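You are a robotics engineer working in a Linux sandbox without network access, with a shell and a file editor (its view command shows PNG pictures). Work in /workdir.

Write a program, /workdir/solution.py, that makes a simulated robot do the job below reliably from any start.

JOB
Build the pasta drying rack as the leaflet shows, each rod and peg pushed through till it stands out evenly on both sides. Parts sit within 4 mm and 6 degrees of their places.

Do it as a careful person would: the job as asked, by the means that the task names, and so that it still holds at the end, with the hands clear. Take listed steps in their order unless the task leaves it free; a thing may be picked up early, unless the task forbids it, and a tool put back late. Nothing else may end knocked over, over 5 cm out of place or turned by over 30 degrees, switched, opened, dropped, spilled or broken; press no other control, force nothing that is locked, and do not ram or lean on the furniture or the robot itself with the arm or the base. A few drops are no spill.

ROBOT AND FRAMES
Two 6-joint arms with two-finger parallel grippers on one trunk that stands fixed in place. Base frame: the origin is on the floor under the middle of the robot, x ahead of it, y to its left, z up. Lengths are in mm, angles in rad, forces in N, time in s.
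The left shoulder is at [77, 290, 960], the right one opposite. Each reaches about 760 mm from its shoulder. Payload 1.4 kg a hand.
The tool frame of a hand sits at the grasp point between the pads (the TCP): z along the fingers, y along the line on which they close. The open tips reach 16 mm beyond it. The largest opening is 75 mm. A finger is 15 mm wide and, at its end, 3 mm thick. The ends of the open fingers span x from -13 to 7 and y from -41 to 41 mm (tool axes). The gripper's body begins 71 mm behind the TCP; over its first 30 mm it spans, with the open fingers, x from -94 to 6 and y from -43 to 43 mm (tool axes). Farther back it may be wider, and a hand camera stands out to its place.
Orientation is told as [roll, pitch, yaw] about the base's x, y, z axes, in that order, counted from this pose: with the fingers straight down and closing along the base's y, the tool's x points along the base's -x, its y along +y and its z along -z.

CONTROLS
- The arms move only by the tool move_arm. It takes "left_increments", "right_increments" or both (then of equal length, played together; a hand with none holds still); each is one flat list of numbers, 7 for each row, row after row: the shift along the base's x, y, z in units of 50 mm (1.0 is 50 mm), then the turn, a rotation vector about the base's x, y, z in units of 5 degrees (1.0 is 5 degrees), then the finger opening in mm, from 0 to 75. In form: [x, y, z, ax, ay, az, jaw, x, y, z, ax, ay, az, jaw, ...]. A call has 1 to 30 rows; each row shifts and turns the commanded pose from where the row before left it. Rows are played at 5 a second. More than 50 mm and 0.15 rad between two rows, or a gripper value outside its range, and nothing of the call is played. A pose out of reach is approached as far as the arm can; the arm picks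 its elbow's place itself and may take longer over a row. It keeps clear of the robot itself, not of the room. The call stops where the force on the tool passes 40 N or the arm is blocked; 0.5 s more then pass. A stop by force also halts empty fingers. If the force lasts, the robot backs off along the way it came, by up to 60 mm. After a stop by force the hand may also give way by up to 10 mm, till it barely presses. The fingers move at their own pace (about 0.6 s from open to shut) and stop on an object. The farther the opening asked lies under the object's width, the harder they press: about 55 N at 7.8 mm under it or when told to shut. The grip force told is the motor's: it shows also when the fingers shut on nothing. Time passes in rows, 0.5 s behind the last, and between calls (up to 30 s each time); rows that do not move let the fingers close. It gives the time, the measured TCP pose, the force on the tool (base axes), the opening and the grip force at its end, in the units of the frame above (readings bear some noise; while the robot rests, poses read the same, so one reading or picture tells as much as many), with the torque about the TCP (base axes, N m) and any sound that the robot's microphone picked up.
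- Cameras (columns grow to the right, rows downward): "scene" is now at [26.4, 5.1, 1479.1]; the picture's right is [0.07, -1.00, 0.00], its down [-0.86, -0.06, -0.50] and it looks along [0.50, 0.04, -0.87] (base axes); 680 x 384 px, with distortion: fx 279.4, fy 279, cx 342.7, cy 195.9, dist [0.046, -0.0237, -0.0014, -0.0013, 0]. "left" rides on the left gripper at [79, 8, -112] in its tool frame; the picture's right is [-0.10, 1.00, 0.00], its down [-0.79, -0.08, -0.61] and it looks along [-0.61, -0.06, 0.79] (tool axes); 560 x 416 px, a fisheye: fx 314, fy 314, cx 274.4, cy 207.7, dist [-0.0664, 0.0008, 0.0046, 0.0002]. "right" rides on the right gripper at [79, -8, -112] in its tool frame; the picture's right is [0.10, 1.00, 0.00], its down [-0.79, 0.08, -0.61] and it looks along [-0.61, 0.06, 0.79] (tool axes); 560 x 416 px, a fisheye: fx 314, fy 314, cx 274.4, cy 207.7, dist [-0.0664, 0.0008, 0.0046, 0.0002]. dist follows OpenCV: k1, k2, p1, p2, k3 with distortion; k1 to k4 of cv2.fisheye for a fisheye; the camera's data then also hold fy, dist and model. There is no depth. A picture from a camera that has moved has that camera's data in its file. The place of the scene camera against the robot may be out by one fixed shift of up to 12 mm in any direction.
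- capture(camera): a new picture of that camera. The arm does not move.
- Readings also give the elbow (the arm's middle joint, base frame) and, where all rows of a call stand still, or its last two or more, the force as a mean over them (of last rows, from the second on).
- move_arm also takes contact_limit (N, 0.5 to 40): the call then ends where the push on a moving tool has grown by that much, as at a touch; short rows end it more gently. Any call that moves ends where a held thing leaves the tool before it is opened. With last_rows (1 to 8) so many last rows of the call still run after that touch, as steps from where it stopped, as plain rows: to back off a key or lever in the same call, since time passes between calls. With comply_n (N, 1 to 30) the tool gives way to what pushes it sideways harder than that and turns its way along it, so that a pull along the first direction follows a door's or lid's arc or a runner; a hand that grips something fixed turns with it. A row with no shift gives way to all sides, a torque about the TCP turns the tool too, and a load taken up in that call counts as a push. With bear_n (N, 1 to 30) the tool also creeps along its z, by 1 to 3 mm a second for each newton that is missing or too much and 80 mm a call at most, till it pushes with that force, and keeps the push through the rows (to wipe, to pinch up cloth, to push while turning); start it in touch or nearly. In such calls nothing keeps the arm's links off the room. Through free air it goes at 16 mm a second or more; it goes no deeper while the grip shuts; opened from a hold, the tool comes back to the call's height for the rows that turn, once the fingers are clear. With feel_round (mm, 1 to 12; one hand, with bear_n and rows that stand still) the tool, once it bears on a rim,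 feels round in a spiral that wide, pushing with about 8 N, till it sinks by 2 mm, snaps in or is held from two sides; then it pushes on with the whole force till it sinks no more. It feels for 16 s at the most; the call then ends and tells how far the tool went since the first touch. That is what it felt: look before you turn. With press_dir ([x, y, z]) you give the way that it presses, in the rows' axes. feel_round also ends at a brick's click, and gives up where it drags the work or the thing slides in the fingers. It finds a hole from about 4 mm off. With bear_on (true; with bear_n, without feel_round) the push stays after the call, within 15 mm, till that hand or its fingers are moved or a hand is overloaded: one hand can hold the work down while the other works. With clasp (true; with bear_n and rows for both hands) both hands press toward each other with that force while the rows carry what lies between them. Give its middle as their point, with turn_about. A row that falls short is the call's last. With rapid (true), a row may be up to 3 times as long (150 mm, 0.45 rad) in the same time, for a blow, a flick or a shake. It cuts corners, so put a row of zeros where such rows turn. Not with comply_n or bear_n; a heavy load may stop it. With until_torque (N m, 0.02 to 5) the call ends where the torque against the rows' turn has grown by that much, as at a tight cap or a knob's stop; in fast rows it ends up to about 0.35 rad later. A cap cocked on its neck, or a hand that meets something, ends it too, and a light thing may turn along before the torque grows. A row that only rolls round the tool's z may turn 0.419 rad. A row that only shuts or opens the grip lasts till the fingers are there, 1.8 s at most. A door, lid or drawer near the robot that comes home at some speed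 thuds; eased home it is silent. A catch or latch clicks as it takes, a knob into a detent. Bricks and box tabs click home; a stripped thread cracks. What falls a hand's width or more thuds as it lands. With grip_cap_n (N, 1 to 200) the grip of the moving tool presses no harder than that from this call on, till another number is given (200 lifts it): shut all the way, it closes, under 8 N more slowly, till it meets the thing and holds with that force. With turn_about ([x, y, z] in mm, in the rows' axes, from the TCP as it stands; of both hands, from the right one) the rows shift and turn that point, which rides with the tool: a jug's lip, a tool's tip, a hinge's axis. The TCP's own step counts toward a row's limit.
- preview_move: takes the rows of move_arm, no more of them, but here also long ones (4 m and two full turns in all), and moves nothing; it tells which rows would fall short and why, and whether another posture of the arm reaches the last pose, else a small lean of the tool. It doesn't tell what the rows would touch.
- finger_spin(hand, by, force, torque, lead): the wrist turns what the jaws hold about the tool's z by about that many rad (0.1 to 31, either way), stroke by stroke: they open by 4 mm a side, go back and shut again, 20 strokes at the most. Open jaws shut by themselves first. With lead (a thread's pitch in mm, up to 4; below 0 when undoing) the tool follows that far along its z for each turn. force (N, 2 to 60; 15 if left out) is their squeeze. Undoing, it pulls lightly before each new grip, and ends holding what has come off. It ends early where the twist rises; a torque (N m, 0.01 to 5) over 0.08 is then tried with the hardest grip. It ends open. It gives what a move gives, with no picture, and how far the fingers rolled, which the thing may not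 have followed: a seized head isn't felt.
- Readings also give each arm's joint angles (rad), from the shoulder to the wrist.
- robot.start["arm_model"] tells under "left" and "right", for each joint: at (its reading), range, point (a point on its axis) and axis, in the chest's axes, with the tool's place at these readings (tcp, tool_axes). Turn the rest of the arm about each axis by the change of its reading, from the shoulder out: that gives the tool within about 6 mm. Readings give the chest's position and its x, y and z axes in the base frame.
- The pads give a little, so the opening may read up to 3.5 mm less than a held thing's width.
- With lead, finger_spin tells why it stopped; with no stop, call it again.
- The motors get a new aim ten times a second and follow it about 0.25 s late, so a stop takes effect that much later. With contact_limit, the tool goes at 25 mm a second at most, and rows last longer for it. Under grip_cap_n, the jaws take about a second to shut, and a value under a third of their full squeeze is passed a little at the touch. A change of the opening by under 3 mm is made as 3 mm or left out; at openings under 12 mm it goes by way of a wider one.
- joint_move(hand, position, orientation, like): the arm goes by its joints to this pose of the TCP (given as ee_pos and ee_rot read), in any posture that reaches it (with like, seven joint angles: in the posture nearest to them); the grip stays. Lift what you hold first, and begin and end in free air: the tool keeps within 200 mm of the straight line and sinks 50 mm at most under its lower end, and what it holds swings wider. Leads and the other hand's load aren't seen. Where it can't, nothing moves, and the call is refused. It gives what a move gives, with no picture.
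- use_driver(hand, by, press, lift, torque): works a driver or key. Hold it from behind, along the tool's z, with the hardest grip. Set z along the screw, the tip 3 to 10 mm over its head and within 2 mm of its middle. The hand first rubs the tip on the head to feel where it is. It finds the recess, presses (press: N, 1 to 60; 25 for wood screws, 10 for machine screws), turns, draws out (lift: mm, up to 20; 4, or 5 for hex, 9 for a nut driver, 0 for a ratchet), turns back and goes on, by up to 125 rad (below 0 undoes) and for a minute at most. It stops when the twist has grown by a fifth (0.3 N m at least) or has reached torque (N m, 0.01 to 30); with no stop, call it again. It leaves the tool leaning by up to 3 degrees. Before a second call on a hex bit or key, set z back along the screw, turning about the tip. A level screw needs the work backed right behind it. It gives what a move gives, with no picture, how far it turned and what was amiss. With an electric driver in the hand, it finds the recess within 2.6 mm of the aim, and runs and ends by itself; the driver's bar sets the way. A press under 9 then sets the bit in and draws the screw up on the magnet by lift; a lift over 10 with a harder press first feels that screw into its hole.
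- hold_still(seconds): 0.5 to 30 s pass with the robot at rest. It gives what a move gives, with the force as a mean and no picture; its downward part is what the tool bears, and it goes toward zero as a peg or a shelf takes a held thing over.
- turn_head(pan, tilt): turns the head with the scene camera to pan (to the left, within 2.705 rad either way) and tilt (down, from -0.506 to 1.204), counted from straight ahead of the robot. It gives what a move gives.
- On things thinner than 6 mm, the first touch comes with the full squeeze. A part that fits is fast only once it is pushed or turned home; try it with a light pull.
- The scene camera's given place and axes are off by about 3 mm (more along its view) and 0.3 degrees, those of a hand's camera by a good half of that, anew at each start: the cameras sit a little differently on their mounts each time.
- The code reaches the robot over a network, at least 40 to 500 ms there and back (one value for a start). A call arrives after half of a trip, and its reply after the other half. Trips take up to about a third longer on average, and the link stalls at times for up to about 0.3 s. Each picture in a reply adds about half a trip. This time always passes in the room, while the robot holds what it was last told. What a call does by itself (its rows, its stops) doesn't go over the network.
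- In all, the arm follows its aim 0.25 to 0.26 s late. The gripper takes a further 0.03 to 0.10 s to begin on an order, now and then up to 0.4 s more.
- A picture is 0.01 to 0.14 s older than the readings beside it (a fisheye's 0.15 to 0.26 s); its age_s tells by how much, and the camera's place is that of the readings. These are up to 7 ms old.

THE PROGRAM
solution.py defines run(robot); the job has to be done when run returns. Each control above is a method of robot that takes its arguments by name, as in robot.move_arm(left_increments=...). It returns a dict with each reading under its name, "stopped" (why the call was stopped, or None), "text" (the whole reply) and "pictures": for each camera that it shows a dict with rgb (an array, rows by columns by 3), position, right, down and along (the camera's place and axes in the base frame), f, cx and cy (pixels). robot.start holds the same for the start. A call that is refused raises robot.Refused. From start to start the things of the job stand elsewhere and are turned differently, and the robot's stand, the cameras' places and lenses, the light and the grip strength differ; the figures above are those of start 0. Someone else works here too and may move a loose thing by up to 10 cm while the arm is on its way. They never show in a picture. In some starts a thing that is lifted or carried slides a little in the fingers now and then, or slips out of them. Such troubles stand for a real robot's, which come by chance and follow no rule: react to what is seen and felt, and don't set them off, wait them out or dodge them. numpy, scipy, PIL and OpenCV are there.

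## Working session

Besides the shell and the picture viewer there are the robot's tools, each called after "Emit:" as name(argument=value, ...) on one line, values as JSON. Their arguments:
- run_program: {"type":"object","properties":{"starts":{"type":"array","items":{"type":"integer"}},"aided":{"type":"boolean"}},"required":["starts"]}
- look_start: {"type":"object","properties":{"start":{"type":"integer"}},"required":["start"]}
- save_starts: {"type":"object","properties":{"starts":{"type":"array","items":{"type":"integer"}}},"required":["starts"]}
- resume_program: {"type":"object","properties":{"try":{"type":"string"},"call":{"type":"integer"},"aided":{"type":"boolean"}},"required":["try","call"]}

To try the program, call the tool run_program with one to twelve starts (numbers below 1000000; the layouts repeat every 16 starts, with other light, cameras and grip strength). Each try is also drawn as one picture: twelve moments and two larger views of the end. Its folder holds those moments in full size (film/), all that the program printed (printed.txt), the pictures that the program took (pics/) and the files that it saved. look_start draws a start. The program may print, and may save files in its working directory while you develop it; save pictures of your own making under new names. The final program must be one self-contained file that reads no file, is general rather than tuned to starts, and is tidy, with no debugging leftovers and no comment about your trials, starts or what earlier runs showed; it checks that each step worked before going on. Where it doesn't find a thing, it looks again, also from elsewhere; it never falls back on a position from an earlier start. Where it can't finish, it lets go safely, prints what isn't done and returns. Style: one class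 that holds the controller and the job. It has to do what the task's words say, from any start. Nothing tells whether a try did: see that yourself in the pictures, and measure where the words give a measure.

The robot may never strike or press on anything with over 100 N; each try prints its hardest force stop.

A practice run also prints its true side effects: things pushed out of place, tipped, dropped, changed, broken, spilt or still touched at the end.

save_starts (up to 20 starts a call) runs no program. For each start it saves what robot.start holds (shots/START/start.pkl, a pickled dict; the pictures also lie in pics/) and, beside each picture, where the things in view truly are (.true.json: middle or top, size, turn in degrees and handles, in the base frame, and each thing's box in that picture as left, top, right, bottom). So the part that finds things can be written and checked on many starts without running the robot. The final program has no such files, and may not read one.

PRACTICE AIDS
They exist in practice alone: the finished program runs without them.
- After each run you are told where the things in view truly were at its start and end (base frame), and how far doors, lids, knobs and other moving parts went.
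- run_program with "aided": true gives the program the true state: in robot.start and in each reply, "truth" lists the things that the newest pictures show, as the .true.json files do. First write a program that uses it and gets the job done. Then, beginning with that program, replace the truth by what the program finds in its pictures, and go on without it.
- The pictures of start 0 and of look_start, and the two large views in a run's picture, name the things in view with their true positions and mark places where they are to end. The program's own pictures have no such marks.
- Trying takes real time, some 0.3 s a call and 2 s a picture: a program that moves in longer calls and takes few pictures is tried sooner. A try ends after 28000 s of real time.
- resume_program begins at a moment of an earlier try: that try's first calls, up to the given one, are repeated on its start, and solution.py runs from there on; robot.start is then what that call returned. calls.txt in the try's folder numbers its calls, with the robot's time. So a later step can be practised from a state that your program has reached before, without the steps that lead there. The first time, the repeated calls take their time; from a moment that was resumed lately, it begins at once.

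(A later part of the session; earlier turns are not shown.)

```bash
cd /workdir; cp dev/final_058.py solution.py; cat src/d_seeing.py
```

```text
    def see(self, camera, wanted=(), fresh=True, may_scan=True):
        """Takes a picture into the filter. Gives those of the wanted parts that are in view and not where they should be."""
        if fresh:
            self.picture = self.robot.capture(camera=camera)["pictures"][camera]
        eye, start, before = self.pose(camera + " camera")[:3, 3], self.snapshot(), self.cov.copy()
        names = [name for name in self.parts() if name in wanted or self.frames[name].kind not in ROUND
                 or np.linalg.norm(self.pose(name)[:3, 3] - eye) < 330]
        self.fits = self.fit_best(camera, names, wanted)
        for name in wanted if may_scan else ():
            entry = self.frames[name]
            held, watched, small = entry.parent in HANDS, entry.parent == OTHER[camera], entry.kind == "peg"
            unsure = np.diag(before)[entry.span][3:].max() > DEG ** 2
            if (watched or held and not small) and misfit(self.fits[name], 0.82 if unsure and not small else 0.6):
                self.try_swivel(camera, name, wanted, start, before)
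            ends_off = self.fits[name].ends < -3 and not (held and small)
            if (ends_off if entry.kind in ROUND else watched and misfit(self.fits[name], 0.85)) and self.slide(camera, name):
                self.cov = before
                self.loosen(name, np.r_[4 * unit(SLIDE[entry.kind]), 0, 0, 0])
                return self.see(camera, wanted, fresh=False, may_scan=False)
        self.note("see", camera, self.picture, self.fits)
        return [name for name in wanted if name in self.not_found(self.fits)]

    def not_found(self, fits):
        return [name for name, fit in fits.items() if misfit(fit, FOUND_SHARE[self.frames[name].kind])]

    def fit_best(self, camera, names, wanted):
        """Fits the last picture; while that fails, allows more and more that the wanted or loose parts, then the hands too,
        have moved. Parts that are still not found are left out of the fit."""
        start, before, best = self.snapshot(), self.cov.copy(), None
        for attempt in range(4):
            self.restore(start, before)
            for name in best.lost if best else ():
                if name in wanted or self.frames[name].parent == "table":
                    self.allow_move(name, 3 if attempt == 3 else 1)
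            for hand in HANDS if attempt >= 2 else ():
                self.loosen(hand, (2.5, 2.5, 2.5, 0.6, 0.6, 0.6), about=(0, 0, -100))
            prior = self.cov.copy()
            step, fits = self.fit_picture(camera, self.picture, names)
            score = sum(fit.share * fit.length for fit in fits.values()) / (1 + sum(fit.length for fit in fits.values()))
            if best is None or score > best.score + 0.02 * attempt:
                best = SimpleNamespace(score=score, fits=fits, lost=self.not_found(fits), prior=prior, step=step, cov=self.cov)
            if best.score > 0.75 and not set(best.lost) & set(wanted):
                break
        found = [name for name in names if name not in best.lost]
        if not best.lost:
            self.apply(start, best.step)
            self.cov = best.cov
        else:
            self.restore(start, best.prior if found else before)
            best.fits.update(self.fit_picture(camera, self.picture, found, best.step)[1] if found else {})
        return best.fits

    def try_poses(self, camera, name, poses):
        """For poses of a part in its parent, how much more of its outline and of its ends fits the last picture than not."""
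        entry, distances, gains = self.frames[name], self.edge_distances(self.picture["rgb"].astype(np.float32)), []
        for pose in poses:
            entry.pose, actual = pose, entry.pose
            edges = self.expected_edges(camera, self.picture, [name])
            found = edges.length * (1 - 2 * self.mismatch(distances, edges.pixels.reshape(1, -1), edges.normal, 3.5)[0])
            gains.append((found.sum(), found @ edges.end))
            entry.pose = actual
        return np.transpose(gains)

    def slide(self, camera, name):
        """Slides a part along itself, if its outline fits the last picture clearly better so. Gives whether it did."""
        entry = self.frames[name]
        shifts = np.linspace(-1, 1, 61)[:, None] * SLIDE[entry.kind]
        poses = [entry.pose @ frame(shift) for shift in shifts]
        (outline, ends), middle = self.try_poses(camera, name, poses), len(shifts) // 2
        best = np.argmax(outline + 2 * ends)
        gain = outline[best] - outline[middle]
        clear = ends[best] > 3 and gain > 15 if entry.kind in ROUND else gain > 70
        better = clear and outline[best] > 0 and np.linalg.norm(shifts[best]) > 3
        self.note("slide", name, shifts[best].sum(), outline[[middle, best]], ends[[middle, best]], better)
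        entry.pose = poses[best] if better else entry.pose
        return better

    def try_swivel(self, camera, name, wanted, start, before):
        """Fits the last picture anew with a held part swivelled between the pads, and keeps that if it is clearly better."""
        entry, angles, first = self.frames[name], np.arange(-45, 46), (self.snapshot(), self.cov)
        others = [other for other in self.fits if other not in (name, *self.not_found(self.fits))]
        self.restore(start, before)
        if others:
            self.fit_picture(camera, self.picture, others)
        poses = [frame(PINCH, turn(angle * DEG * EY)) @ frame(-PINCH) @ start[0][name] for angle in angles]
        best = self.try_poses(camera, name, poses)[0].argmax()
        if abs(angles[best]) > 3:
            self.restore(start, before)
            entry.pose = poses[best]
            self.allow_slip(entry.parent, 1.0)
            fits = self.fit_best(camera, list(self.fits), wanted)
            self.note("swivel", name, angles[best], np.round(self.fits[name][:2], 2), np.round(fits[name][:2], 2))
            share, length = (0.5, 50) if entry.kind == "peg" else (0.75, 100)
            if fits[name].length > length and fits[name].share > max(self.fits[name].share + 0.15, share):
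                self.fits = fits
                return
        self.restore(*first)

    def expect(self, camera, name):
        """Makes sure that a part is where it should be, and the base too if much of that should be in view."""
        if self.see(camera, [name]):
            raise Lost([name])
        base = self.fits.get("base")
        if base and base.length > 250 and base.share < 0.25:
            raise Lost(["base"])

    def allow_move(self, name, size):
        """Allows that a part has moved a little, in the ways that are open to it."""
        entry = self.frames[name]
        if entry.parent in HANDS:
            self.allow_slip(entry.parent, size)
        elif entry.parent == "table":
            up = np.abs(entry.pose[2, :3]) if entry.kind not in ROUND else np.full(3, 0.5) * (1, 0, 1)
            self.loosen(name, 2 * size * np.r_[1.05 - up, 0.02 + up])
        else:
            self.allow_sway(size)
            sag = {"peg": 2.0, "rod": 0.7}.get(entry.kind, 0.4)
            hole = inverse(entry.pose)[1, 3] * EY * (entry.kind in ROUND)
            self.loosen(name, size * np.r_[0.3 + 2 * np.abs(SEATS[entry.kind].way), sag, 0.4, sag], about=hole)

    def allow_shove(self, names, about):
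        """Allows that loose parts have been shoved over the table together, as with their rest."""
        lever = np.zeros((len(self.cov), 6))
        for name in names:
            lever[self.frames[name].span] = adjoint(inverse(self.pose(name)) @ frame(about)) * (4, 4, 0, 0, 0, 2 * DEG)
        self.cov += lever @ lever.T

    def restore(self, snapshot, cov):
        self.apply(snapshot, np.zeros(len(cov)))
        self.cov = cov.copy()

    def view_doubt(self, hand, joints, pair, focus):
        """The covariance of one part's pose against another's, at a point, from a picture at these joint readings."""
        arm, spread = self.arms[hand], np.zeros((6, 6))
        arm.joints, actual = joints, arm.joints
        edges = self.expected_edges(hand, self.robot.start["pictures"][hand], pair)
        arm.joints = actual
        for index, name in enumerate(pair):
            own, lever = edges.owner == index, adjoint(inverse(self.pose(name)) @ frame(focus)) / TURN_LEVER
            slope = np.einsum("ni,nij->nj", edges.normal[own], edges.slope[own][..., self.frames[name].span]) @ lever
            slope = np.c_[slope, ~edges.crease[own] / 10]
            weight = np.minimum(edges.length[own] / 6, 1) * np.where(edges.crease[own], 0.5, 1.5)
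            spread += np.linalg.inv(slope.T @ (weight[:, None] * slope) + np.eye(7) / 16)[:6, :6]
        return spread

    def rate_views(self, hand, pair, point, keep_off, distances):
        """Free joint readings from which a hand's camera adds to what is known of a point of one part against another,
        the best first. A held part may swivel between the pads at any time, which its own hand's camera hardly sees."""
        arm, count, pose, cov = self.arms[hand], 5000, self.pose(pair[0]), self.cov.copy()
        focus = carry(pose, point)
        if self.holder(pair[0]):
            self.allow_slip(self.holder(pair[0]), 0.3)
        slope = TURN_LEVER[:, None] * adjoint(frame(axes=pose[:3, :3])) @ self.relation(*pair, point)[1]
        known, self.cov = np.linalg.inv(slope @ self.cov @ slope.T + np.eye(6) / 10), cov
        toward = np.arctan2(*(focus - arm_root(hand))[1::-1])
        angles = self.random.uniform((-1.5, 0, -1.8), (1.5, 1.8, 1.8), (count, 3)) + (toward, 0, 0)
        rays = np.c_[self.random.uniform((-0.5, -0.5), (0.5, -0.05), (count, 2)), np.ones(count)]
        spots = carry(self.frames[hand + " camera"].pose, unit(rays) * self.random.uniform(*distances, (count, 1)))
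        poses = np.array([frame(focus, tool_axes(*angle)) @ frame(-spot) for angle, spot in zip(angles, spots)])
        joints, room = self.joints_for(hand, poses)
        body, obstacles, views = self.body(hand, 75), np.r_[self.obstacles(arm=OTHER[hand]), keep_off], []
        heights = (poses[:, 2, :3] @ body.points.T).min(1) + poses[:, 2, 3] - TABLE_Z
        for candidate in joints[(room > 12) & (heights > 60)]:
            if len(views) < 60 and self.clearance(hand, candidate, body, obstacles) > 25:
                spread = self.view_doubt(hand, candidate, pair, focus)
                doubt = np.trace(np.linalg.inv(known + np.linalg.inv(spread))) + 0.03 * np.trace(spread[:3, :3])
                views.append((doubt * (1 + np.linalg.norm((candidate - arm.joints) * JOINT_LEVER) / 2000), candidate))
        return [candidate for _, candidate in sorted(views, key=lambda view: view[0])]

    def look(self, hand, pair, point=(0, 0, 0), keep_off=np.zeros((0, 4))):
        """A free hand looks at a point of one part against another from the best place that it can get to, near or far,
        or else from its parking place. Gives the parts not found."""
        views = (view for distances in ((170, 330), (330, 480))
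                 for view in self.rate_views(hand, pair, point, keep_off, distances)[:12])
        legs = next(filter(None, (self.route(hand, view, 15.0, 0.2) for view in views)), None)
        self.travel(hand, self.pose_for(hand, legs[-1]) if legs else parking_pose(hand), legs)
        self.set_jaw(hand, 75)
        return self.see(hand, pair)

    def sight(self, hand, pair, point, keep_off):
        """A free hand looks from place after place till a point of one part is known against another well enough."""
        enough, failures = 0.5 + 0.5 * EY * (self.frames[pair[0]].kind in ROUND), 0
        for _ in range(3):
            lost = self.look(hand, pair, point, keep_off)
            self.note("sight", pair, lost, self.doubt(*pair, point)[:3])
            failures += bool(lost)
            if not lost and (self.doubt(*pair, point)[:3] < enough).all():
                break
        if lost and failures > 1:
            raise Lost(lost)
```

```bash
cd /workdir; cat src/b_head.py src/e_motion.py src/f_holding.py
```

```text
# The filter's idea of the arms.
JOINT_OFFSET = np.array([0.01, 0.01, 0.012, 0.06, 0.04, 0.06])
JOINT_PLAY = np.array([0.0005, 0.0007, 0.0007, 0.0015, 0.0015, 0.0015])
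TOOL_WANDER = np.array([0.9, 0.9, 0.9, 0.2, 0.2, 0.2])
FRICTION_LAG = np.array([4, 14, 9, 9, 9, 8]) / 1000  # how far a moving joint trails its aim
RUN_UP = np.array([8, 18, 18, 18, 10, 10]) / 1000  # the way after which a joint stops repeatably
PLAY = {"upright": 20, "beam": 20, "rod": 16, "peg": 12}  # how much wider than a part the fingers open
MARGIN = {"upright": 6, "beam": 6, "rod": 6, "peg": 2.5}  # the least room for the fingers at a part's place
LIFT = {"upright": 60, "beam": 60, "rod": 115, "peg": 60}  # a rod that is held at its end may droop
SPOT_SCORE = {"base": (0.6,), "beam": (0.68, 0.62), "upright": (0.62, 0.62), "rod": (0.48, 0.48), "peg": (0.45, 0.72)}
PROPPED = {"base": 0.2, "beam": 12, "upright": 12, "rod": 10, "peg": 3}  # how far off level a lost part may lie
FOUND_SHARE = {"base": 0.55, "beam": 0.55, "upright": 0.55, "rod": 0.55, "peg": 0.45}  # of the expected edges
SLIDE = {"upright": 30 * EZ, "beam": 30 * EX, "rod": 65 * EY, "peg": 17.5 * EY}  # how far a part is sought along itself
TURN_LEVER = np.array([1, 1, 1, 40.0, 40, 40])  # weighs turns against shifts
PEG_REGRIP = 32.0  # how far short of home a peg that is held at its middle has to be let go
PEG_SAG = 5 * DEG
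POOR_VIEW = 1.4  # a tip's doubt across its hole from which the free hand seeks a better view
MOST_SHOVE = 11.0  # of the base, while a part seeks its hole
FIRM_DEPTH = 9.0  # from this far in, a part stays in its hole by itself
FIRST_SLACK = {"upright": 2.3, "beam": 1.6, "rod": 1.8, "peg": 1.5}  # how near home a part has to be seen
LAST_SLACK = {**FIRST_SLACK, "rod": 2.8, "peg": 2.8}
MOST_TROUBLES = 8  # with one step
LIGHT_GRIP = 8  # N
RIDE_HIGH = 1.1  # how far over a hole's axis the hand guides a rod
WIGGLE = 1.3  # frees a part that sticks
SHORT = "a row fell short"


class Trouble(Exception):
    """A step did not work."""


class Lost(Trouble):
    """Parts are not where the filter has them."""

    def __init__(self, names, sign="cannot be seen in the expected place"):
        super().__init__(f"the {' and the '.join(names)} {sign}")
        self.names = names


class RackBuilder:
    """The controller and the job."""

    def __init__(self, robot):
        self.robot, self.reading = robot, robot.start
        self.faults = (Trouble, robot.Refused, ValueError, IndexError)  # the last two: a computation that fails
        self.random = np.random.default_rng(0)
        self.frames, self.arms, self.cov = {}, {}, np.zeros((0, 0))
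        self.rests, self.leaflet, self.picture, self.fits = {}, np.zeros((0, 3)), None, {}
        self.slots = [SimpleNamespace(kind=kind, x=x, part=None, twin=np.eye(4), done=False, troubles=0)
                      for kind, x in STEPS]
        self.add_frame("table", None, frame((0, 0, TABLE_Z)), (0, 0, 3, 0, 0, 0))
        for hand in HANDS:
            self.add_arm(hand)

    def add_arm(self, hand):
        """Takes an arm into the filter. Its readings are least off with the fingers down, ahead of the shoulder."""
        tool, gap = self.read_tool(hand), self.reading[hand + "_finger_gap"]
        usual = frame(arm_root(hand) + (330, 0, -100), FINGERS_DOWN)
        arm = self.arms[hand] = SimpleNamespace(
            span=self.add_states(6), errors=np.zeros(6), joints=arm_joints(hand, usual)[0],
            command=tool, drag=np.zeros(6), gap=gap, jaw=float(np.clip(gap, 0, 75)), squeeze=200, holds=None, width=0,
            trail=[])
        self.cov[arm.span, arm.span] = np.diag(JOINT_OFFSET ** 2)
        self.add_frame(hand + " root", None, np.eye(4), np.zeros(6))
        self.loosen(hand + " root", (30, 30, 30, 0.4, 0.9, 0.4), about=arm_root(hand))
        self.add_frame(hand, hand + " root", np.eye(4), np.zeros(6))
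        self.assume(hand, "table", inverse(self.pose("table")) @ usual, (4, 4, 4, None, None, None))
        self.loosen(hand, TOOL_WANDER)
        arm.joints = arm_joints(hand, tool)[0]
        mount = inverse(tool) @ camera_pose(self.reading["pictures"][hand])
        self.add_frame(hand + " camera", hand, mount, (1.5, 1.5, 1.5, 0.2, 0.2, 0.2))

    def read_tool(self, hand):
        axes = Rotation.from_euler("xyz", self.reading[hand + "_ee_rot"]).as_matrix() @ FINGERS_DOWN
        return frame(self.reading[hand + "_ee_pos"], axes)

    def take_reading(self, reply):
        self.reading = reply
        for hand in HANDS:
            self.follow_arm(hand, arm_joints(hand, self.read_tool(hand))[0])
            self.arms[hand].gap = reply[hand + "_finger_gap"]


    # ---------------------------------------------------------------- moving

    def joints_for(self, hand, pose):
        """The joint readings at which a hand truly has a pose, and the room left there (mm, below 0: none)."""
        joints, reach = arm_joints(hand, inverse(self.frames[hand + " root"].pose) @ pose @ inverse(self.frames[hand].pose))
        joints = joints - self.arms[hand].errors
        return joints, np.minimum(reach, 150 * np.minimum(joints - JOINT_LOW, JOINT_HIGH - joints).min(-1))

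    def pose_for(self, hand, joints):
        return self.frames[hand + " root"].pose @ arm_pose(hand, joints + self.arms[hand].errors) @ self.frames[hand].pose

    def play(self, hand, aims, **options):
        """Sends the arm through aims, given as the tool's poses in its readings. Gives why it stopped, or None."""
        arm, rows = self.arms[hand], []
        for aim in aims:
            step = np.r_[aim[:3, 3] - arm.command[:3, 3], turn_of(aim @ inverse(arm.command))]
            count = 1 + int(max(np.linalg.norm(step[:3]) / 48, np.linalg.norm(step[3:]) / 0.14))
            rows += [np.r_[step[:3] / 50 / count, step[3:] / (5 * DEG) / count, arm.jaw]] * count
            arm.command = aim
        for first in range(0, len(rows), 30):
            increments = {hand + "_increments": np.ravel(rows[first:first + 30]).tolist()}
            self.take_reading(self.robot.move_arm(**increments, **options))
            if self.reading["stopped"] or "out of reach" in self.reading["text"]:
                arm.command, arm.drag = self.read_tool(hand), np.zeros(6)
                return self.reading["stopped"] or SHORT
        return None

    def follow(self, hand, path, learn=0.0):
        """Moves through joint readings, aiming ahead by the joints' friction. In free air, a share (learn)
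        of what the arm misses at the end is made up for in later moves."""
        arm, aims = self.arms[hand], []
        for before, joints in zip([arm.joints, *path], path):
            arm.drag = np.clip(arm.drag + (joints - before) / 0.003, -1, 1)
            aims.append(arm_pose(hand, joints + FRICTION_LAG * arm.drag))
        stopped = self.play(hand, aims + aims[-1:] * 2)
        arm.command = blend(arm.command, arm_pose(hand, arm.joints + FRICTION_LAG * arm.drag), learn)
        return stopped

    def line(self, hand, pose, step=12.0, learn=0.0, wiggle=0.0):
        """Moves the hand straight to a pose, by a step (mm) in each row; with a wiggle (mm), in a screw round that line."""
        start = self.pose(hand)
        change, way = offset(inverse(start) @ pose), unit(pose[:3, 3] - start[:3, 3])
        count = 1 + int(max(np.linalg.norm(change[:3]), 300 * np.linalg.norm(change[3:])) / step)
        aside = wiggle * unit(np.cross(way, self.random.normal(size=3)))
        poses = [shifted(blend(start, pose, k / count), turn(k * way) @ aside) for k in range(1, count)]
        path, room = self.joints_for(hand, np.array(poses + [pose]))
        return self.follow(hand, path[:max(1, np.cumprod(room > -2).sum())], learn)

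    def stroke(self, hand, pose, way, back=25.0, learn=1.0):
        """Backs off and runs up to a pose along a way. Small moves stick, but the same stroke ends alike each time."""
        path = self.joints_for(hand, np.array([shifted(pose, -share * back * way) for share in (1, 0.65, 0.3, 0)]))[0]
        run = path[-1] - path[0]
        start = path[0] - np.where(run < 0, -1, 1) * np.maximum(RUN_UP - np.abs(run), 0)
        return self.follow(hand, [(self.arms[hand].joints + start) / 2, start, start, start, *path[1:]], learn)

    def set_jaw(self, hand, jaw, squeeze=200):
        arm, order = self.arms[hand], (float(np.clip(jaw, 0, 75)), squeeze)
        if order != (arm.jaw, arm.squeeze):
            arm.jaw, arm.squeeze = order
            self.play(hand, [arm.command] * 4, grip_cap_n=squeeze)

    def body(self, hand, gap, load=None):
        """A hand's solids, all but the fingers with some to spare, and points on them, in its own axes.
        A load is the kind and pose of a held part."""
        solids = self.hand_solids(hand, np.eye(4), gap)
        solids[2:] = [planes - (0, 0, 0, 7) for planes in solids[2:]]
        points = [finger_skin(side) + EY * side * gap / 2 for side in (-1, 1)]
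        points += [PALM.skin[::7], carry(self.frames[hand + " camera"].pose, CAMERA_BOX.skin[::3])]
        if load:
            solids += [moved_solid(load[1], planes) for planes in SHAPES[load[0]].solids]
            points.append(carry(load[1], SHAPES[load[0]].skin[::3]))
        points = np.vstack(points)
        size = max(len(planes) for planes in solids)
        return SimpleNamespace(planes=np.vstack([np.resize(planes, (size, 4)) for planes in solids]), count=len(solids),
                               points=points, low=points.min(0)[:, None] - 7, high=points.max(0)[:, None] + 7)

    def load(self, hand):
        name = self.arms[hand].holds
        return name and (self.frames[name].kind, inverse(self.pose(hand)) @ self.pose(name))

    def arm_points(self, hand, joints, body, berth=0.0):
        """An arm as an obstacle: points, each with a radius."""
        points, links = carry(self.pose_for(hand, joints), body.points), link_centres(hand, joints)
        return np.r_[np.c_[points, np.full(len(points), berth)], np.c_[links, np.full(len(links), LINK_RADIUS + berth)]]

    def obstacles(self, ignore=(), arm=None, berth=15.0):
        """Points on the things on the table, and on an arm if one is named."""
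        things = [(self.frames[name].kind, self.pose(name)) for name in self.parts() if name not in ignore]
        points = np.vstack([PLATFORM] + [carry(pose, SHAPES[kind].skin) for kind, pose in things + list(self.rests.items())])
        points = points[points[:, 2] > self.frames["table"].pose[2, 3] + 2]
        points = np.r_[np.c_[points, np.zeros(len(points))], np.c_[self.leaflet, np.full(len(self.leaflet), 8)]]
        if arm:
            points = np.r_[points, self.arm_points(arm, self.arms[arm].joints, self.body(arm, self.arms[arm].gap), berth)]
        return np.asfortranarray(points)

    @staticmethod
    def body_clearance(body, tool, obstacles, most):
        into, radius = inverse(tool), obstacles[:, 3]
        local = into[:3, :3] @ obstacles[:, :3].T + into[:3, 3:]
        near = np.maximum(body.low - local, local - body.high).max(0) - radius < most
        if not near.any():
            return most
        depth = (body.planes[:, :3] @ local[:, near] + body.planes[:, 3:]).reshape(body.count, -1, near.sum())
        return min(most, (depth.max(1).min(0) - radius[near]).min())

    def clearance(self, hand, joints, body, obstacles, most=40.0):
        """How far an arm with its hand stays from the obstacles and the table, which the fingers may graze."""
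        tool, links = self.pose_for(hand, joints), link_centres(hand, joints)
        least = min(most, (body.points @ tool[2, :3]).min() + tool[2, 3] - self.frames["table"].pose[2, 3] + 3)
        least = self.body_clearance(body, tool, np.column_stack([links[:6], np.full(6, LINK_RADIUS)]), least)
        least = self.body_clearance(body, tool, obstacles, least)
        low, high = links[1:].min(0)[:, None], links[1:].max(0)[:, None]
        near = obstacles[np.maximum(low - obstacles.T[:3], obstacles.T[:3] - high).max(0) - obstacles[:, 3] < LINK_RADIUS + least]
        return (cdist(links[1:], near[:, :3]) - near[:, 3] - LINK_RADIUS).min(initial=least)

    def route(self, hand, goal, berth, effort):
        """A free way to joint readings, as the corners of straight legs. The corners of the last ways serve again."""
        arm = self.arms[hand]
        body, obstacles = self.body(hand, arm.gap, self.load(hand)), self.obstacles([arm.holds], OTHER[hand], berth)
        nodes = [arm.joints, goal]
        ends = [(joints, self.clearance(hand, joints, body, obstacles)) for joints in nodes]

        def free(start, end, margin):
            length, share = max(np.abs(end - start) @ JOINT_LEVER, 1), 0.0
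            while share < 1:
                joints = start + share * (end - start)
                need = min([margin] + [room - 2 + 0.06 * np.abs(joints - near) @ JOINT_LEVER for near, room in ends])
                room = self.clearance(hand, joints, body, obstacles, 60)
                if room < need:
                    return False
                share += max(1.5 * room, 15) / length
            return True

        for pose in [self.pose_for(hand, joints) for joints in nodes]:
            back = -pose[:3, 2]
            vias = [shifted(pose, up * EZ + out * back) for up, out in product((0, 55, 130, 220), (0, 20, 55, 120))][1:]
            vias += [via @ nudge(self.random.normal(0, (15, 15, 15, 0.12, 0.12, 0.12))) for via in vias]
            nodes += [joints for joints, room in zip(*self.joints_for(hand, np.array(vias))) if room > 5]
        nodes += arm.trail
        for share in self.random.uniform(0, 1, 90):
            joints = arm.joints + share * (goal - arm.joints) + self.random.normal((0, -0.35, 0, -0.1, 0, 0), 0.3)
            if self.joints_for(hand, self.pose_for(hand, joints))[1] > 10 and joints[2] > 0.6:
                nodes.append(joints)
        for margin, tries in ((30, 100), (15, 400), (7, 600)):
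            lengths, checked = cdist(nodes * JOINT_LEVER, nodes * JOINT_LEVER) + 60, set()
            for _ in range(int(effort * tries)):
                before, way = dijkstra(lengths, indices=0, return_predecessors=True)[1], [1]
                while way[0] > 0:
                    way.insert(0, before[way[0]])
                if way[0] < 0:
                    break
                for leg in [(k, k) for k in way] + list(zip(way, way[1:])):
                    if leg not in checked and not free(nodes[leg[0]], nodes[leg[1]], margin):
                        lengths[leg if leg[0] != leg[1] else leg[0]] = np.inf
                        break
                    checked.add(leg)
                else:
                    arm.trail = ([nodes[k] for k in way] + arm.trail)[:14]
                    return [nodes[k] for k in way]
        return None

    def travel(self, hand, pose, legs=None, make_room=True):
        """Takes a hand to a pose by a free way, with a wider berth for the other arm if the robot holds it back.
        If there is none, the other hand makes room, unless it holds something."""
        arm, goal, other = self.arms[hand], self.joints_for(hand, pose)[0], OTHER[hand]
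        may_move = make_room and not self.arms[other].holds
        for attempt in range(6):
            if np.abs(goal - arm.joints).max() < (0.08 if attempt else 0.02):
                return
            legs = legs or self.route(hand, goal, 15.0 + 12 * attempt, 0.5 if may_move else 2)
            if may_move and (legs is None or attempt > 1):
                self.travel(other, parking_pose(other), make_room=False)
                return self.travel(hand, pose, make_room=False)
            if legs is None:
                raise Trouble(f"no free way for the {hand} hand")
            path = []
            for start, end in zip(legs, legs[1:]):
                count = 2 + int(np.linalg.norm((end - start) * JOINT_LEVER) / 28)
                path += [start + (end - start) * (1 - np.cos(np.pi * (k + 1) / count)) / 2 for k in range(count)]
            if self.follow(hand, path, 0.6) not in (None, SHORT):
                raise Trouble(f"the {hand} arm was stopped on its way")
            legs = None
        raise Trouble(f"the {hand} arm did not get to its goal")

    def park(self, *hands):
        for hand in hands:
            if np.abs(self.pose(hand) - parking_pose(hand)).max() > 40:
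                self.travel(hand, parking_pose(hand))

    # ---------------------------------------------------------------- taking and handing over

    def grip_options(self, kind, by_end):
        """The grips that keep the gripper's body off the part. The more troubles a step had, the more chance rates them."""
        options, skin = grips(kind, by_end), np.c_[SHAPES[kind].skin, np.zeros(len(SHAPES[kind].skin))]
        bodies = {width: self.body("left", width + PLAY[kind]) for width in {grip.width for grip in options}}
        for grip in options:
            grip.rating += self.random.normal(0, self.next_slot().troubles)
        return [grip for grip in options if self.body_clearance(bodies[grip.width], grip.pose, skin, 6) > 4.5]

    def rate_grips(self, hand, name, options, courses, margin):
        """The holds, the best first, with which a hand can take a part along its course for one of its symmetries,
        and get in and out at the end. A wrist on the other arm's side rates low."""
        kind, holds, obstacles = self.frames[name].kind, [], self.obstacles([name])
        obstacles = obstacles[cdist(obstacles[:, :3], courses[0, -1:, :3, 3])[:, 0] < 420]
        obstacles = np.r_[obstacles, [(*arm_root(OTHER[hand]) + up * EZ, SHOULDER_ROOM) for up in range(0, 270, 50)]]
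        bodies, twins = {width: self.body(hand, width + PLAY[kind]) for width in {grip.width for grip in options}}, symmetries(kind)
        for grip in options:
            poses, best = courses @ grip.pose, Hold(-np.inf, hand, grip, None)
            joints, room = self.joints_for(hand, np.concatenate([poses, poses[:, -1:] @ frame(-45 * EZ)], 1))
            room = np.where(np.abs(np.diff(joints, axis=1)).max((1, 2)) < 1, room.min(1), 0)
            for way in np.argsort(-room)[:(room > 5 + min(margin, 3)).sum()]:
                across = (courses[way, -1, 1, 3] - carry(poses[way, -1], -170 * EZ)[1]) * np.sign(arm_root(hand)[1])
                rating, least = grip.rating - 150 / room[way] - max(across, 0) / 25, 12.0
                for step in np.roll(joints[way, ::-1], -1, 0):
                    if least < margin or rating + least <= best.rating + 0.5:
                        break
                    least = self.clearance(hand, step, bodies[grip.width], obstacles, least)
                if least >= margin and rating + least > best.rating + 0.5:
                    best = Hold(rating + least, hand, grip, twins[way])
            holds += [best] if best.twin is not None else []
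        return sorted(holds, key=lambda hold: -hold.rating)

    def find_meeting(self, name, giver, given, taken, spare):
        """A pose of a part in the air at which both hands' grips can be had, and the symmetry for the taker's."""
        kind, taker, count = self.frames[name].kind, OTHER[giver], 1500
        giving, taking = self.body(giver, given.width + PLAY[kind]), self.body(taker, taken.width + 2 * PLAY[kind])
        meetings, apart = [], spare + (9 if kind == "peg" else 20)
        for symmetry in symmetries(kind)[::3 if kind in ROUND else 1]:
            grip = symmetry @ taken.pose
            points = np.c_[carry(given.pose, giving.points), np.zeros(len(giving.points))]
            if min(self.body_clearance(taking, grip @ frame(-back * EZ), points, 40) for back in (0, 40)) < apart:
                continue
            poses = np.tile(np.eye(4), (count, 1, 1))
            poses[:, :3, :3] = Rotation.random(count, self.random).as_matrix()
            poses[:, :3, 3] = self.random.uniform((330, -130, 900), (520, 130, 1060), (count, 3))
            reached = [self.joints_for(hand, poses @ tool @ frame(-back * EZ))
                       for hand, tool in ((giver, given.pose), (taker, grip)) for back in (0, 55)]
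            room = np.min([room for _, room in reached], 0)
            meetings += [(room[k], poses[k], symmetry, reached[0][0][k], reached[2][0][k]) for k in np.nonzero(room > 20)[0]]
        if not meetings:
            return None
        loaded, obstacles = self.body(giver, given.width, (kind, inverse(given.pose))), self.obstacles([name])
        for _, pose, symmetry, first, second in sorted(meetings, key=lambda meeting: meeting[1][2, 3] / 6 - meeting[0])[:40]:
            crowd = np.r_[obstacles, self.arm_points(giver, first, giving)]
            if self.clearance(giver, first, loaded, obstacles) > 35 and self.clearance(taker, second, taking, obstacles) > 35 \
                    and self.clearance(taker, second, taking, crowd) > apart - 2:
                return pose, symmetry
        return None

    def find_hand_over(self, name, giver, given, holds, spare=0.0):
        """The first of the other hand's holds that it can get from the giver, and the pose of the part for that."""
        for hold in holds[:50]:
            meeting = self.find_meeting(name, giver, given, hold.grip, spare)
            if meeting:
                return hold._replace(twin=meeting[1]), meeting[0]
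        return None

    def holder(self, name):
        return next((hand for hand in HANDS if self.arms[hand].holds == name), None)

    def present_grip(self, hand):
        return SimpleNamespace(pose=inverse(self.load(hand)[1]), width=self.arms[hand].width, rating=0)

    def holds_on(self, name, by_end, then):
        """The holds, the best first, that a free hand can take on a part so that it can go to a pose (then)."""
        kind = self.frames[name].kind
        options, courses = self.grip_options(kind, by_end), np.stack([then @ symmetries(kind), self.pose(name) @ symmetries(kind)], 1)
        for margin in (2.5, 0.0):
            holds = [hold for hand in HANDS for hold in self.rate_grips(hand, name, options, courses, margin)]
            if holds:
                return sorted(holds, key=lambda hold: -hold.rating)
        raise Lost([name], "cannot be taken")

    def take(self, name, hold):
        self.attach(name, self.frames[name].parent, hold.twin)
        self.park(OTHER[hold.hand])
        self.grasp(hold.hand, name, hold.grip)
        return hold.hand

    def grip_pose(self, name, grip):
        """The tool's pose for a grip. At a rod or peg that hangs askew in its hole the pads stand square to the hole,
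        so that they swing it into line as they close."""
        entry, tool = self.frames[name], self.pose(name) @ grip.pose
        if entry.kind not in ROUND or entry.parent in ("table", *HANDS):
            return tool
        axis = self.pose(entry.parent)[:3, 1]
        pivot = carry(self.pose(name), np.clip(inverse(entry.pose)[1, 3], -ROUND[entry.kind][1], ROUND[entry.kind][1]) * EY)
        return frame(pivot, turn(np.cross(axis, tool[:3, 1]) * (axis @ tool[:3, 1]))) @ shifted(tool, -pivot)

    def grasp(self, hand, name, grip):
        """Closes a hand on a part, after a look at it with the fingers as wide open as there is room for."""
        arm, entry, start = self.arms[hand], self.frames[name], self.grip_pose(name, grip) @ frame(-50 * EZ)
        narrow = min(grip.width + PLAY[entry.kind] * (1 if entry.parent == "table" else 2), 75)
        joints, obstacles = self.joints_for(hand, start)[0], self.obstacles()
        wide = max([narrow] + [gap for gap in (45, 60, 75) if self.clearance(hand, joints, self.body(hand, gap), obstacles) > 8])
        self.set_jaw(hand, min(wide, arm.jaw))
        self.travel(hand, start)
        self.set_jaw(hand, wide)
        self.allow_move(name, 0.7)
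        self.expect(hand, name)
        self.set_jaw(hand, narrow)
        for back, learn in ((25, 1), (0, 0.7), (0, 0.5), (0, 0.5), (0, 0.5)):
            goal = self.grip_pose(name, grip) @ frame(-back * EZ)
            if self.stroke(hand, goal, goal[:3, 2], 22 if back else 32, learn):
                raise Trouble(f"the fingers ran into something at the {name}")
            if back:
                self.expect(hand, name)
            miss = offset(inverse(goal) @ self.pose(hand))
            self.note("grasp", name, back, miss[:3])
            if not back and np.abs(miss[:3]).max() > 12:
                raise Lost([name], "cannot be reached")
            if not back and (np.abs(miss[:3]) < (3, 2, 2)).all():
                break
        self.set_jaw(hand, 0)
        self.note("closed", name, arm.gap)
        if not grip.width - 4.5 < arm.gap < grip.width + 2:
            raise Lost([name], "cannot be felt between the fingers")
        arm.holds, arm.width = name, grip.width
        self.seat_in_hand(hand)

    def seat_in_hand(self, hand):
        """Tells the filter that a part lies flat between the pads, and that it may have slid along them."""
        name = self.arms[hand].holds
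        kind, pose = self.load(hand)
        across = pose[:3, np.abs(pose[1, :3]).argmax()]
        axes = turn(np.cross(across * np.sign(across[1]), EY)) @ pose[:3, :3]
        self.add_frame(name, hand, frame(swivelled(pose, axes)[:3, 3] * (1, 0, 1), axes), np.zeros(6), kind)
        self.allow_slip(hand, 1.0)

    def allow_slip(self, hand, size):
        name = self.arms[hand].holds
        kind, pose = self.load(hand)
        across = np.abs(pose[1, :3]) > 0.7
        spread = size * np.r_[np.where(across, 0.3, 2.0), np.where(across, 2.0, 0.3)]
        if self.arms[hand].squeeze == LIGHT_GRIP:
            spread[3:] = 4 * size
        spread[4] *= kind not in ROUND
        self.loosen(name, spread, about=carry(inverse(pose), PINCH))

    def check_hold(self, hand):
        arm = self.arms[hand]
        if arm.gap < arm.width - 5:
            raise Trouble(f"the {arm.holds} slipped out of the fingers")

    def release(self, hand, parent):
        """Opens a hand and draws it back. Gives what it held, which now rides on another frame."""
        arm = self.arms[hand]
        name, arm.holds = arm.holds, None
        if self.frames[name].parent == hand:
            self.attach(name, parent)
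        self.withdraw(hand, arm.width + PLAY[self.frames[name].kind])
        return name

    def withdraw(self, hand, jaw):
        """Opens a hand and draws it back as far as there is room, then opens it wider if that takes the fingers clear."""
        self.set_jaw(hand, jaw)
        obstacles = self.obstacles()

        def room(back, gap, enough):
            joints = self.joints_for(hand, self.pose(hand) @ frame(-back * EZ))[0]
            return self.clearance(hand, joints, self.body(hand, gap), obstacles, enough)

        self.line(hand, self.pose(hand) @ frame(-max((45, 30, 15), key=lambda back: room(back, jaw, 2)) * EZ), 10, 0.6)
        self.set_jaw(hand, max((jaw, (jaw + 75) / 2, 75), key=lambda gap: room(0, gap, 17) // 2))

    def lay_down(self, hand):
        """Puts what a hand holds on a bare place of the table, where it has to be found anew."""
        arm, (kind, load) = self.arms[hand], self.load(hand)
        self.park(*HANDS)
        picture = self.robot.capture(camera="scene")["pictures"]["scene"]
        places, colours = top_view(picture, self.pose("scene camera"), TABLE_Z, 5.0, *WORK_AREA)
        bare, twins = places[binary_erosion(warmth(colours) < -0.05, iterations=4)], symmetries(kind)
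        body, obstacles = self.body(hand, arm.width + PLAY[kind]), self.obstacles([arm.holds], OTHER[hand])
        for place, need in zip(self.random.choice(bare, 30000), np.linspace(45, 5, 30000)):
            axes, middle, _ = LIES[kind][-1 if kind in ROUND else self.random.integers(2)]
            pose = frame(place + (middle + 1) * EZ, turn(self.random.uniform(0, 2 * np.pi) * EZ) @ axes) @ self.random.choice(twins)
            drop = max(self.pose("table")[2, 3] + 1 - carry(pose @ inverse(load), body.points)[:, 2].min(), 0)
            tools = np.array([shifted(pose, (drop + up) * EZ) for up in (60, 0)]) @ inverse(load)
            joints, room = self.joints_for(hand, tools)
            if room.min() > need and drop < 14 - need / 5 and self.clearance(hand, joints[1], body, obstacles) > 2 \
                    and cdist(carry(pose, SHAPES[kind].skin[::5])[:, :2], bare[:, :2]).min(1).max() < 5:
                self.travel(hand, tools[0])
                self.line(hand, tools[1], 6)
                return self.forget(self.release(hand, "table"))
        raise Trouble(f"there is no room to lay the {arm.holds} down")

    def hand_over(self, name, hold, pose):
        giver = self.holder(name)
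        self.travel(giver, self.tool_for(giver, pose))
        self.check_hold(giver)
        self.attach(name, giver, hold.twin)
        self.grasp(hold.hand, name, hold.grip)
        self.release(giver, hold.hand)
        self.check_hold(hold.hand)
        self.park(giver)
```

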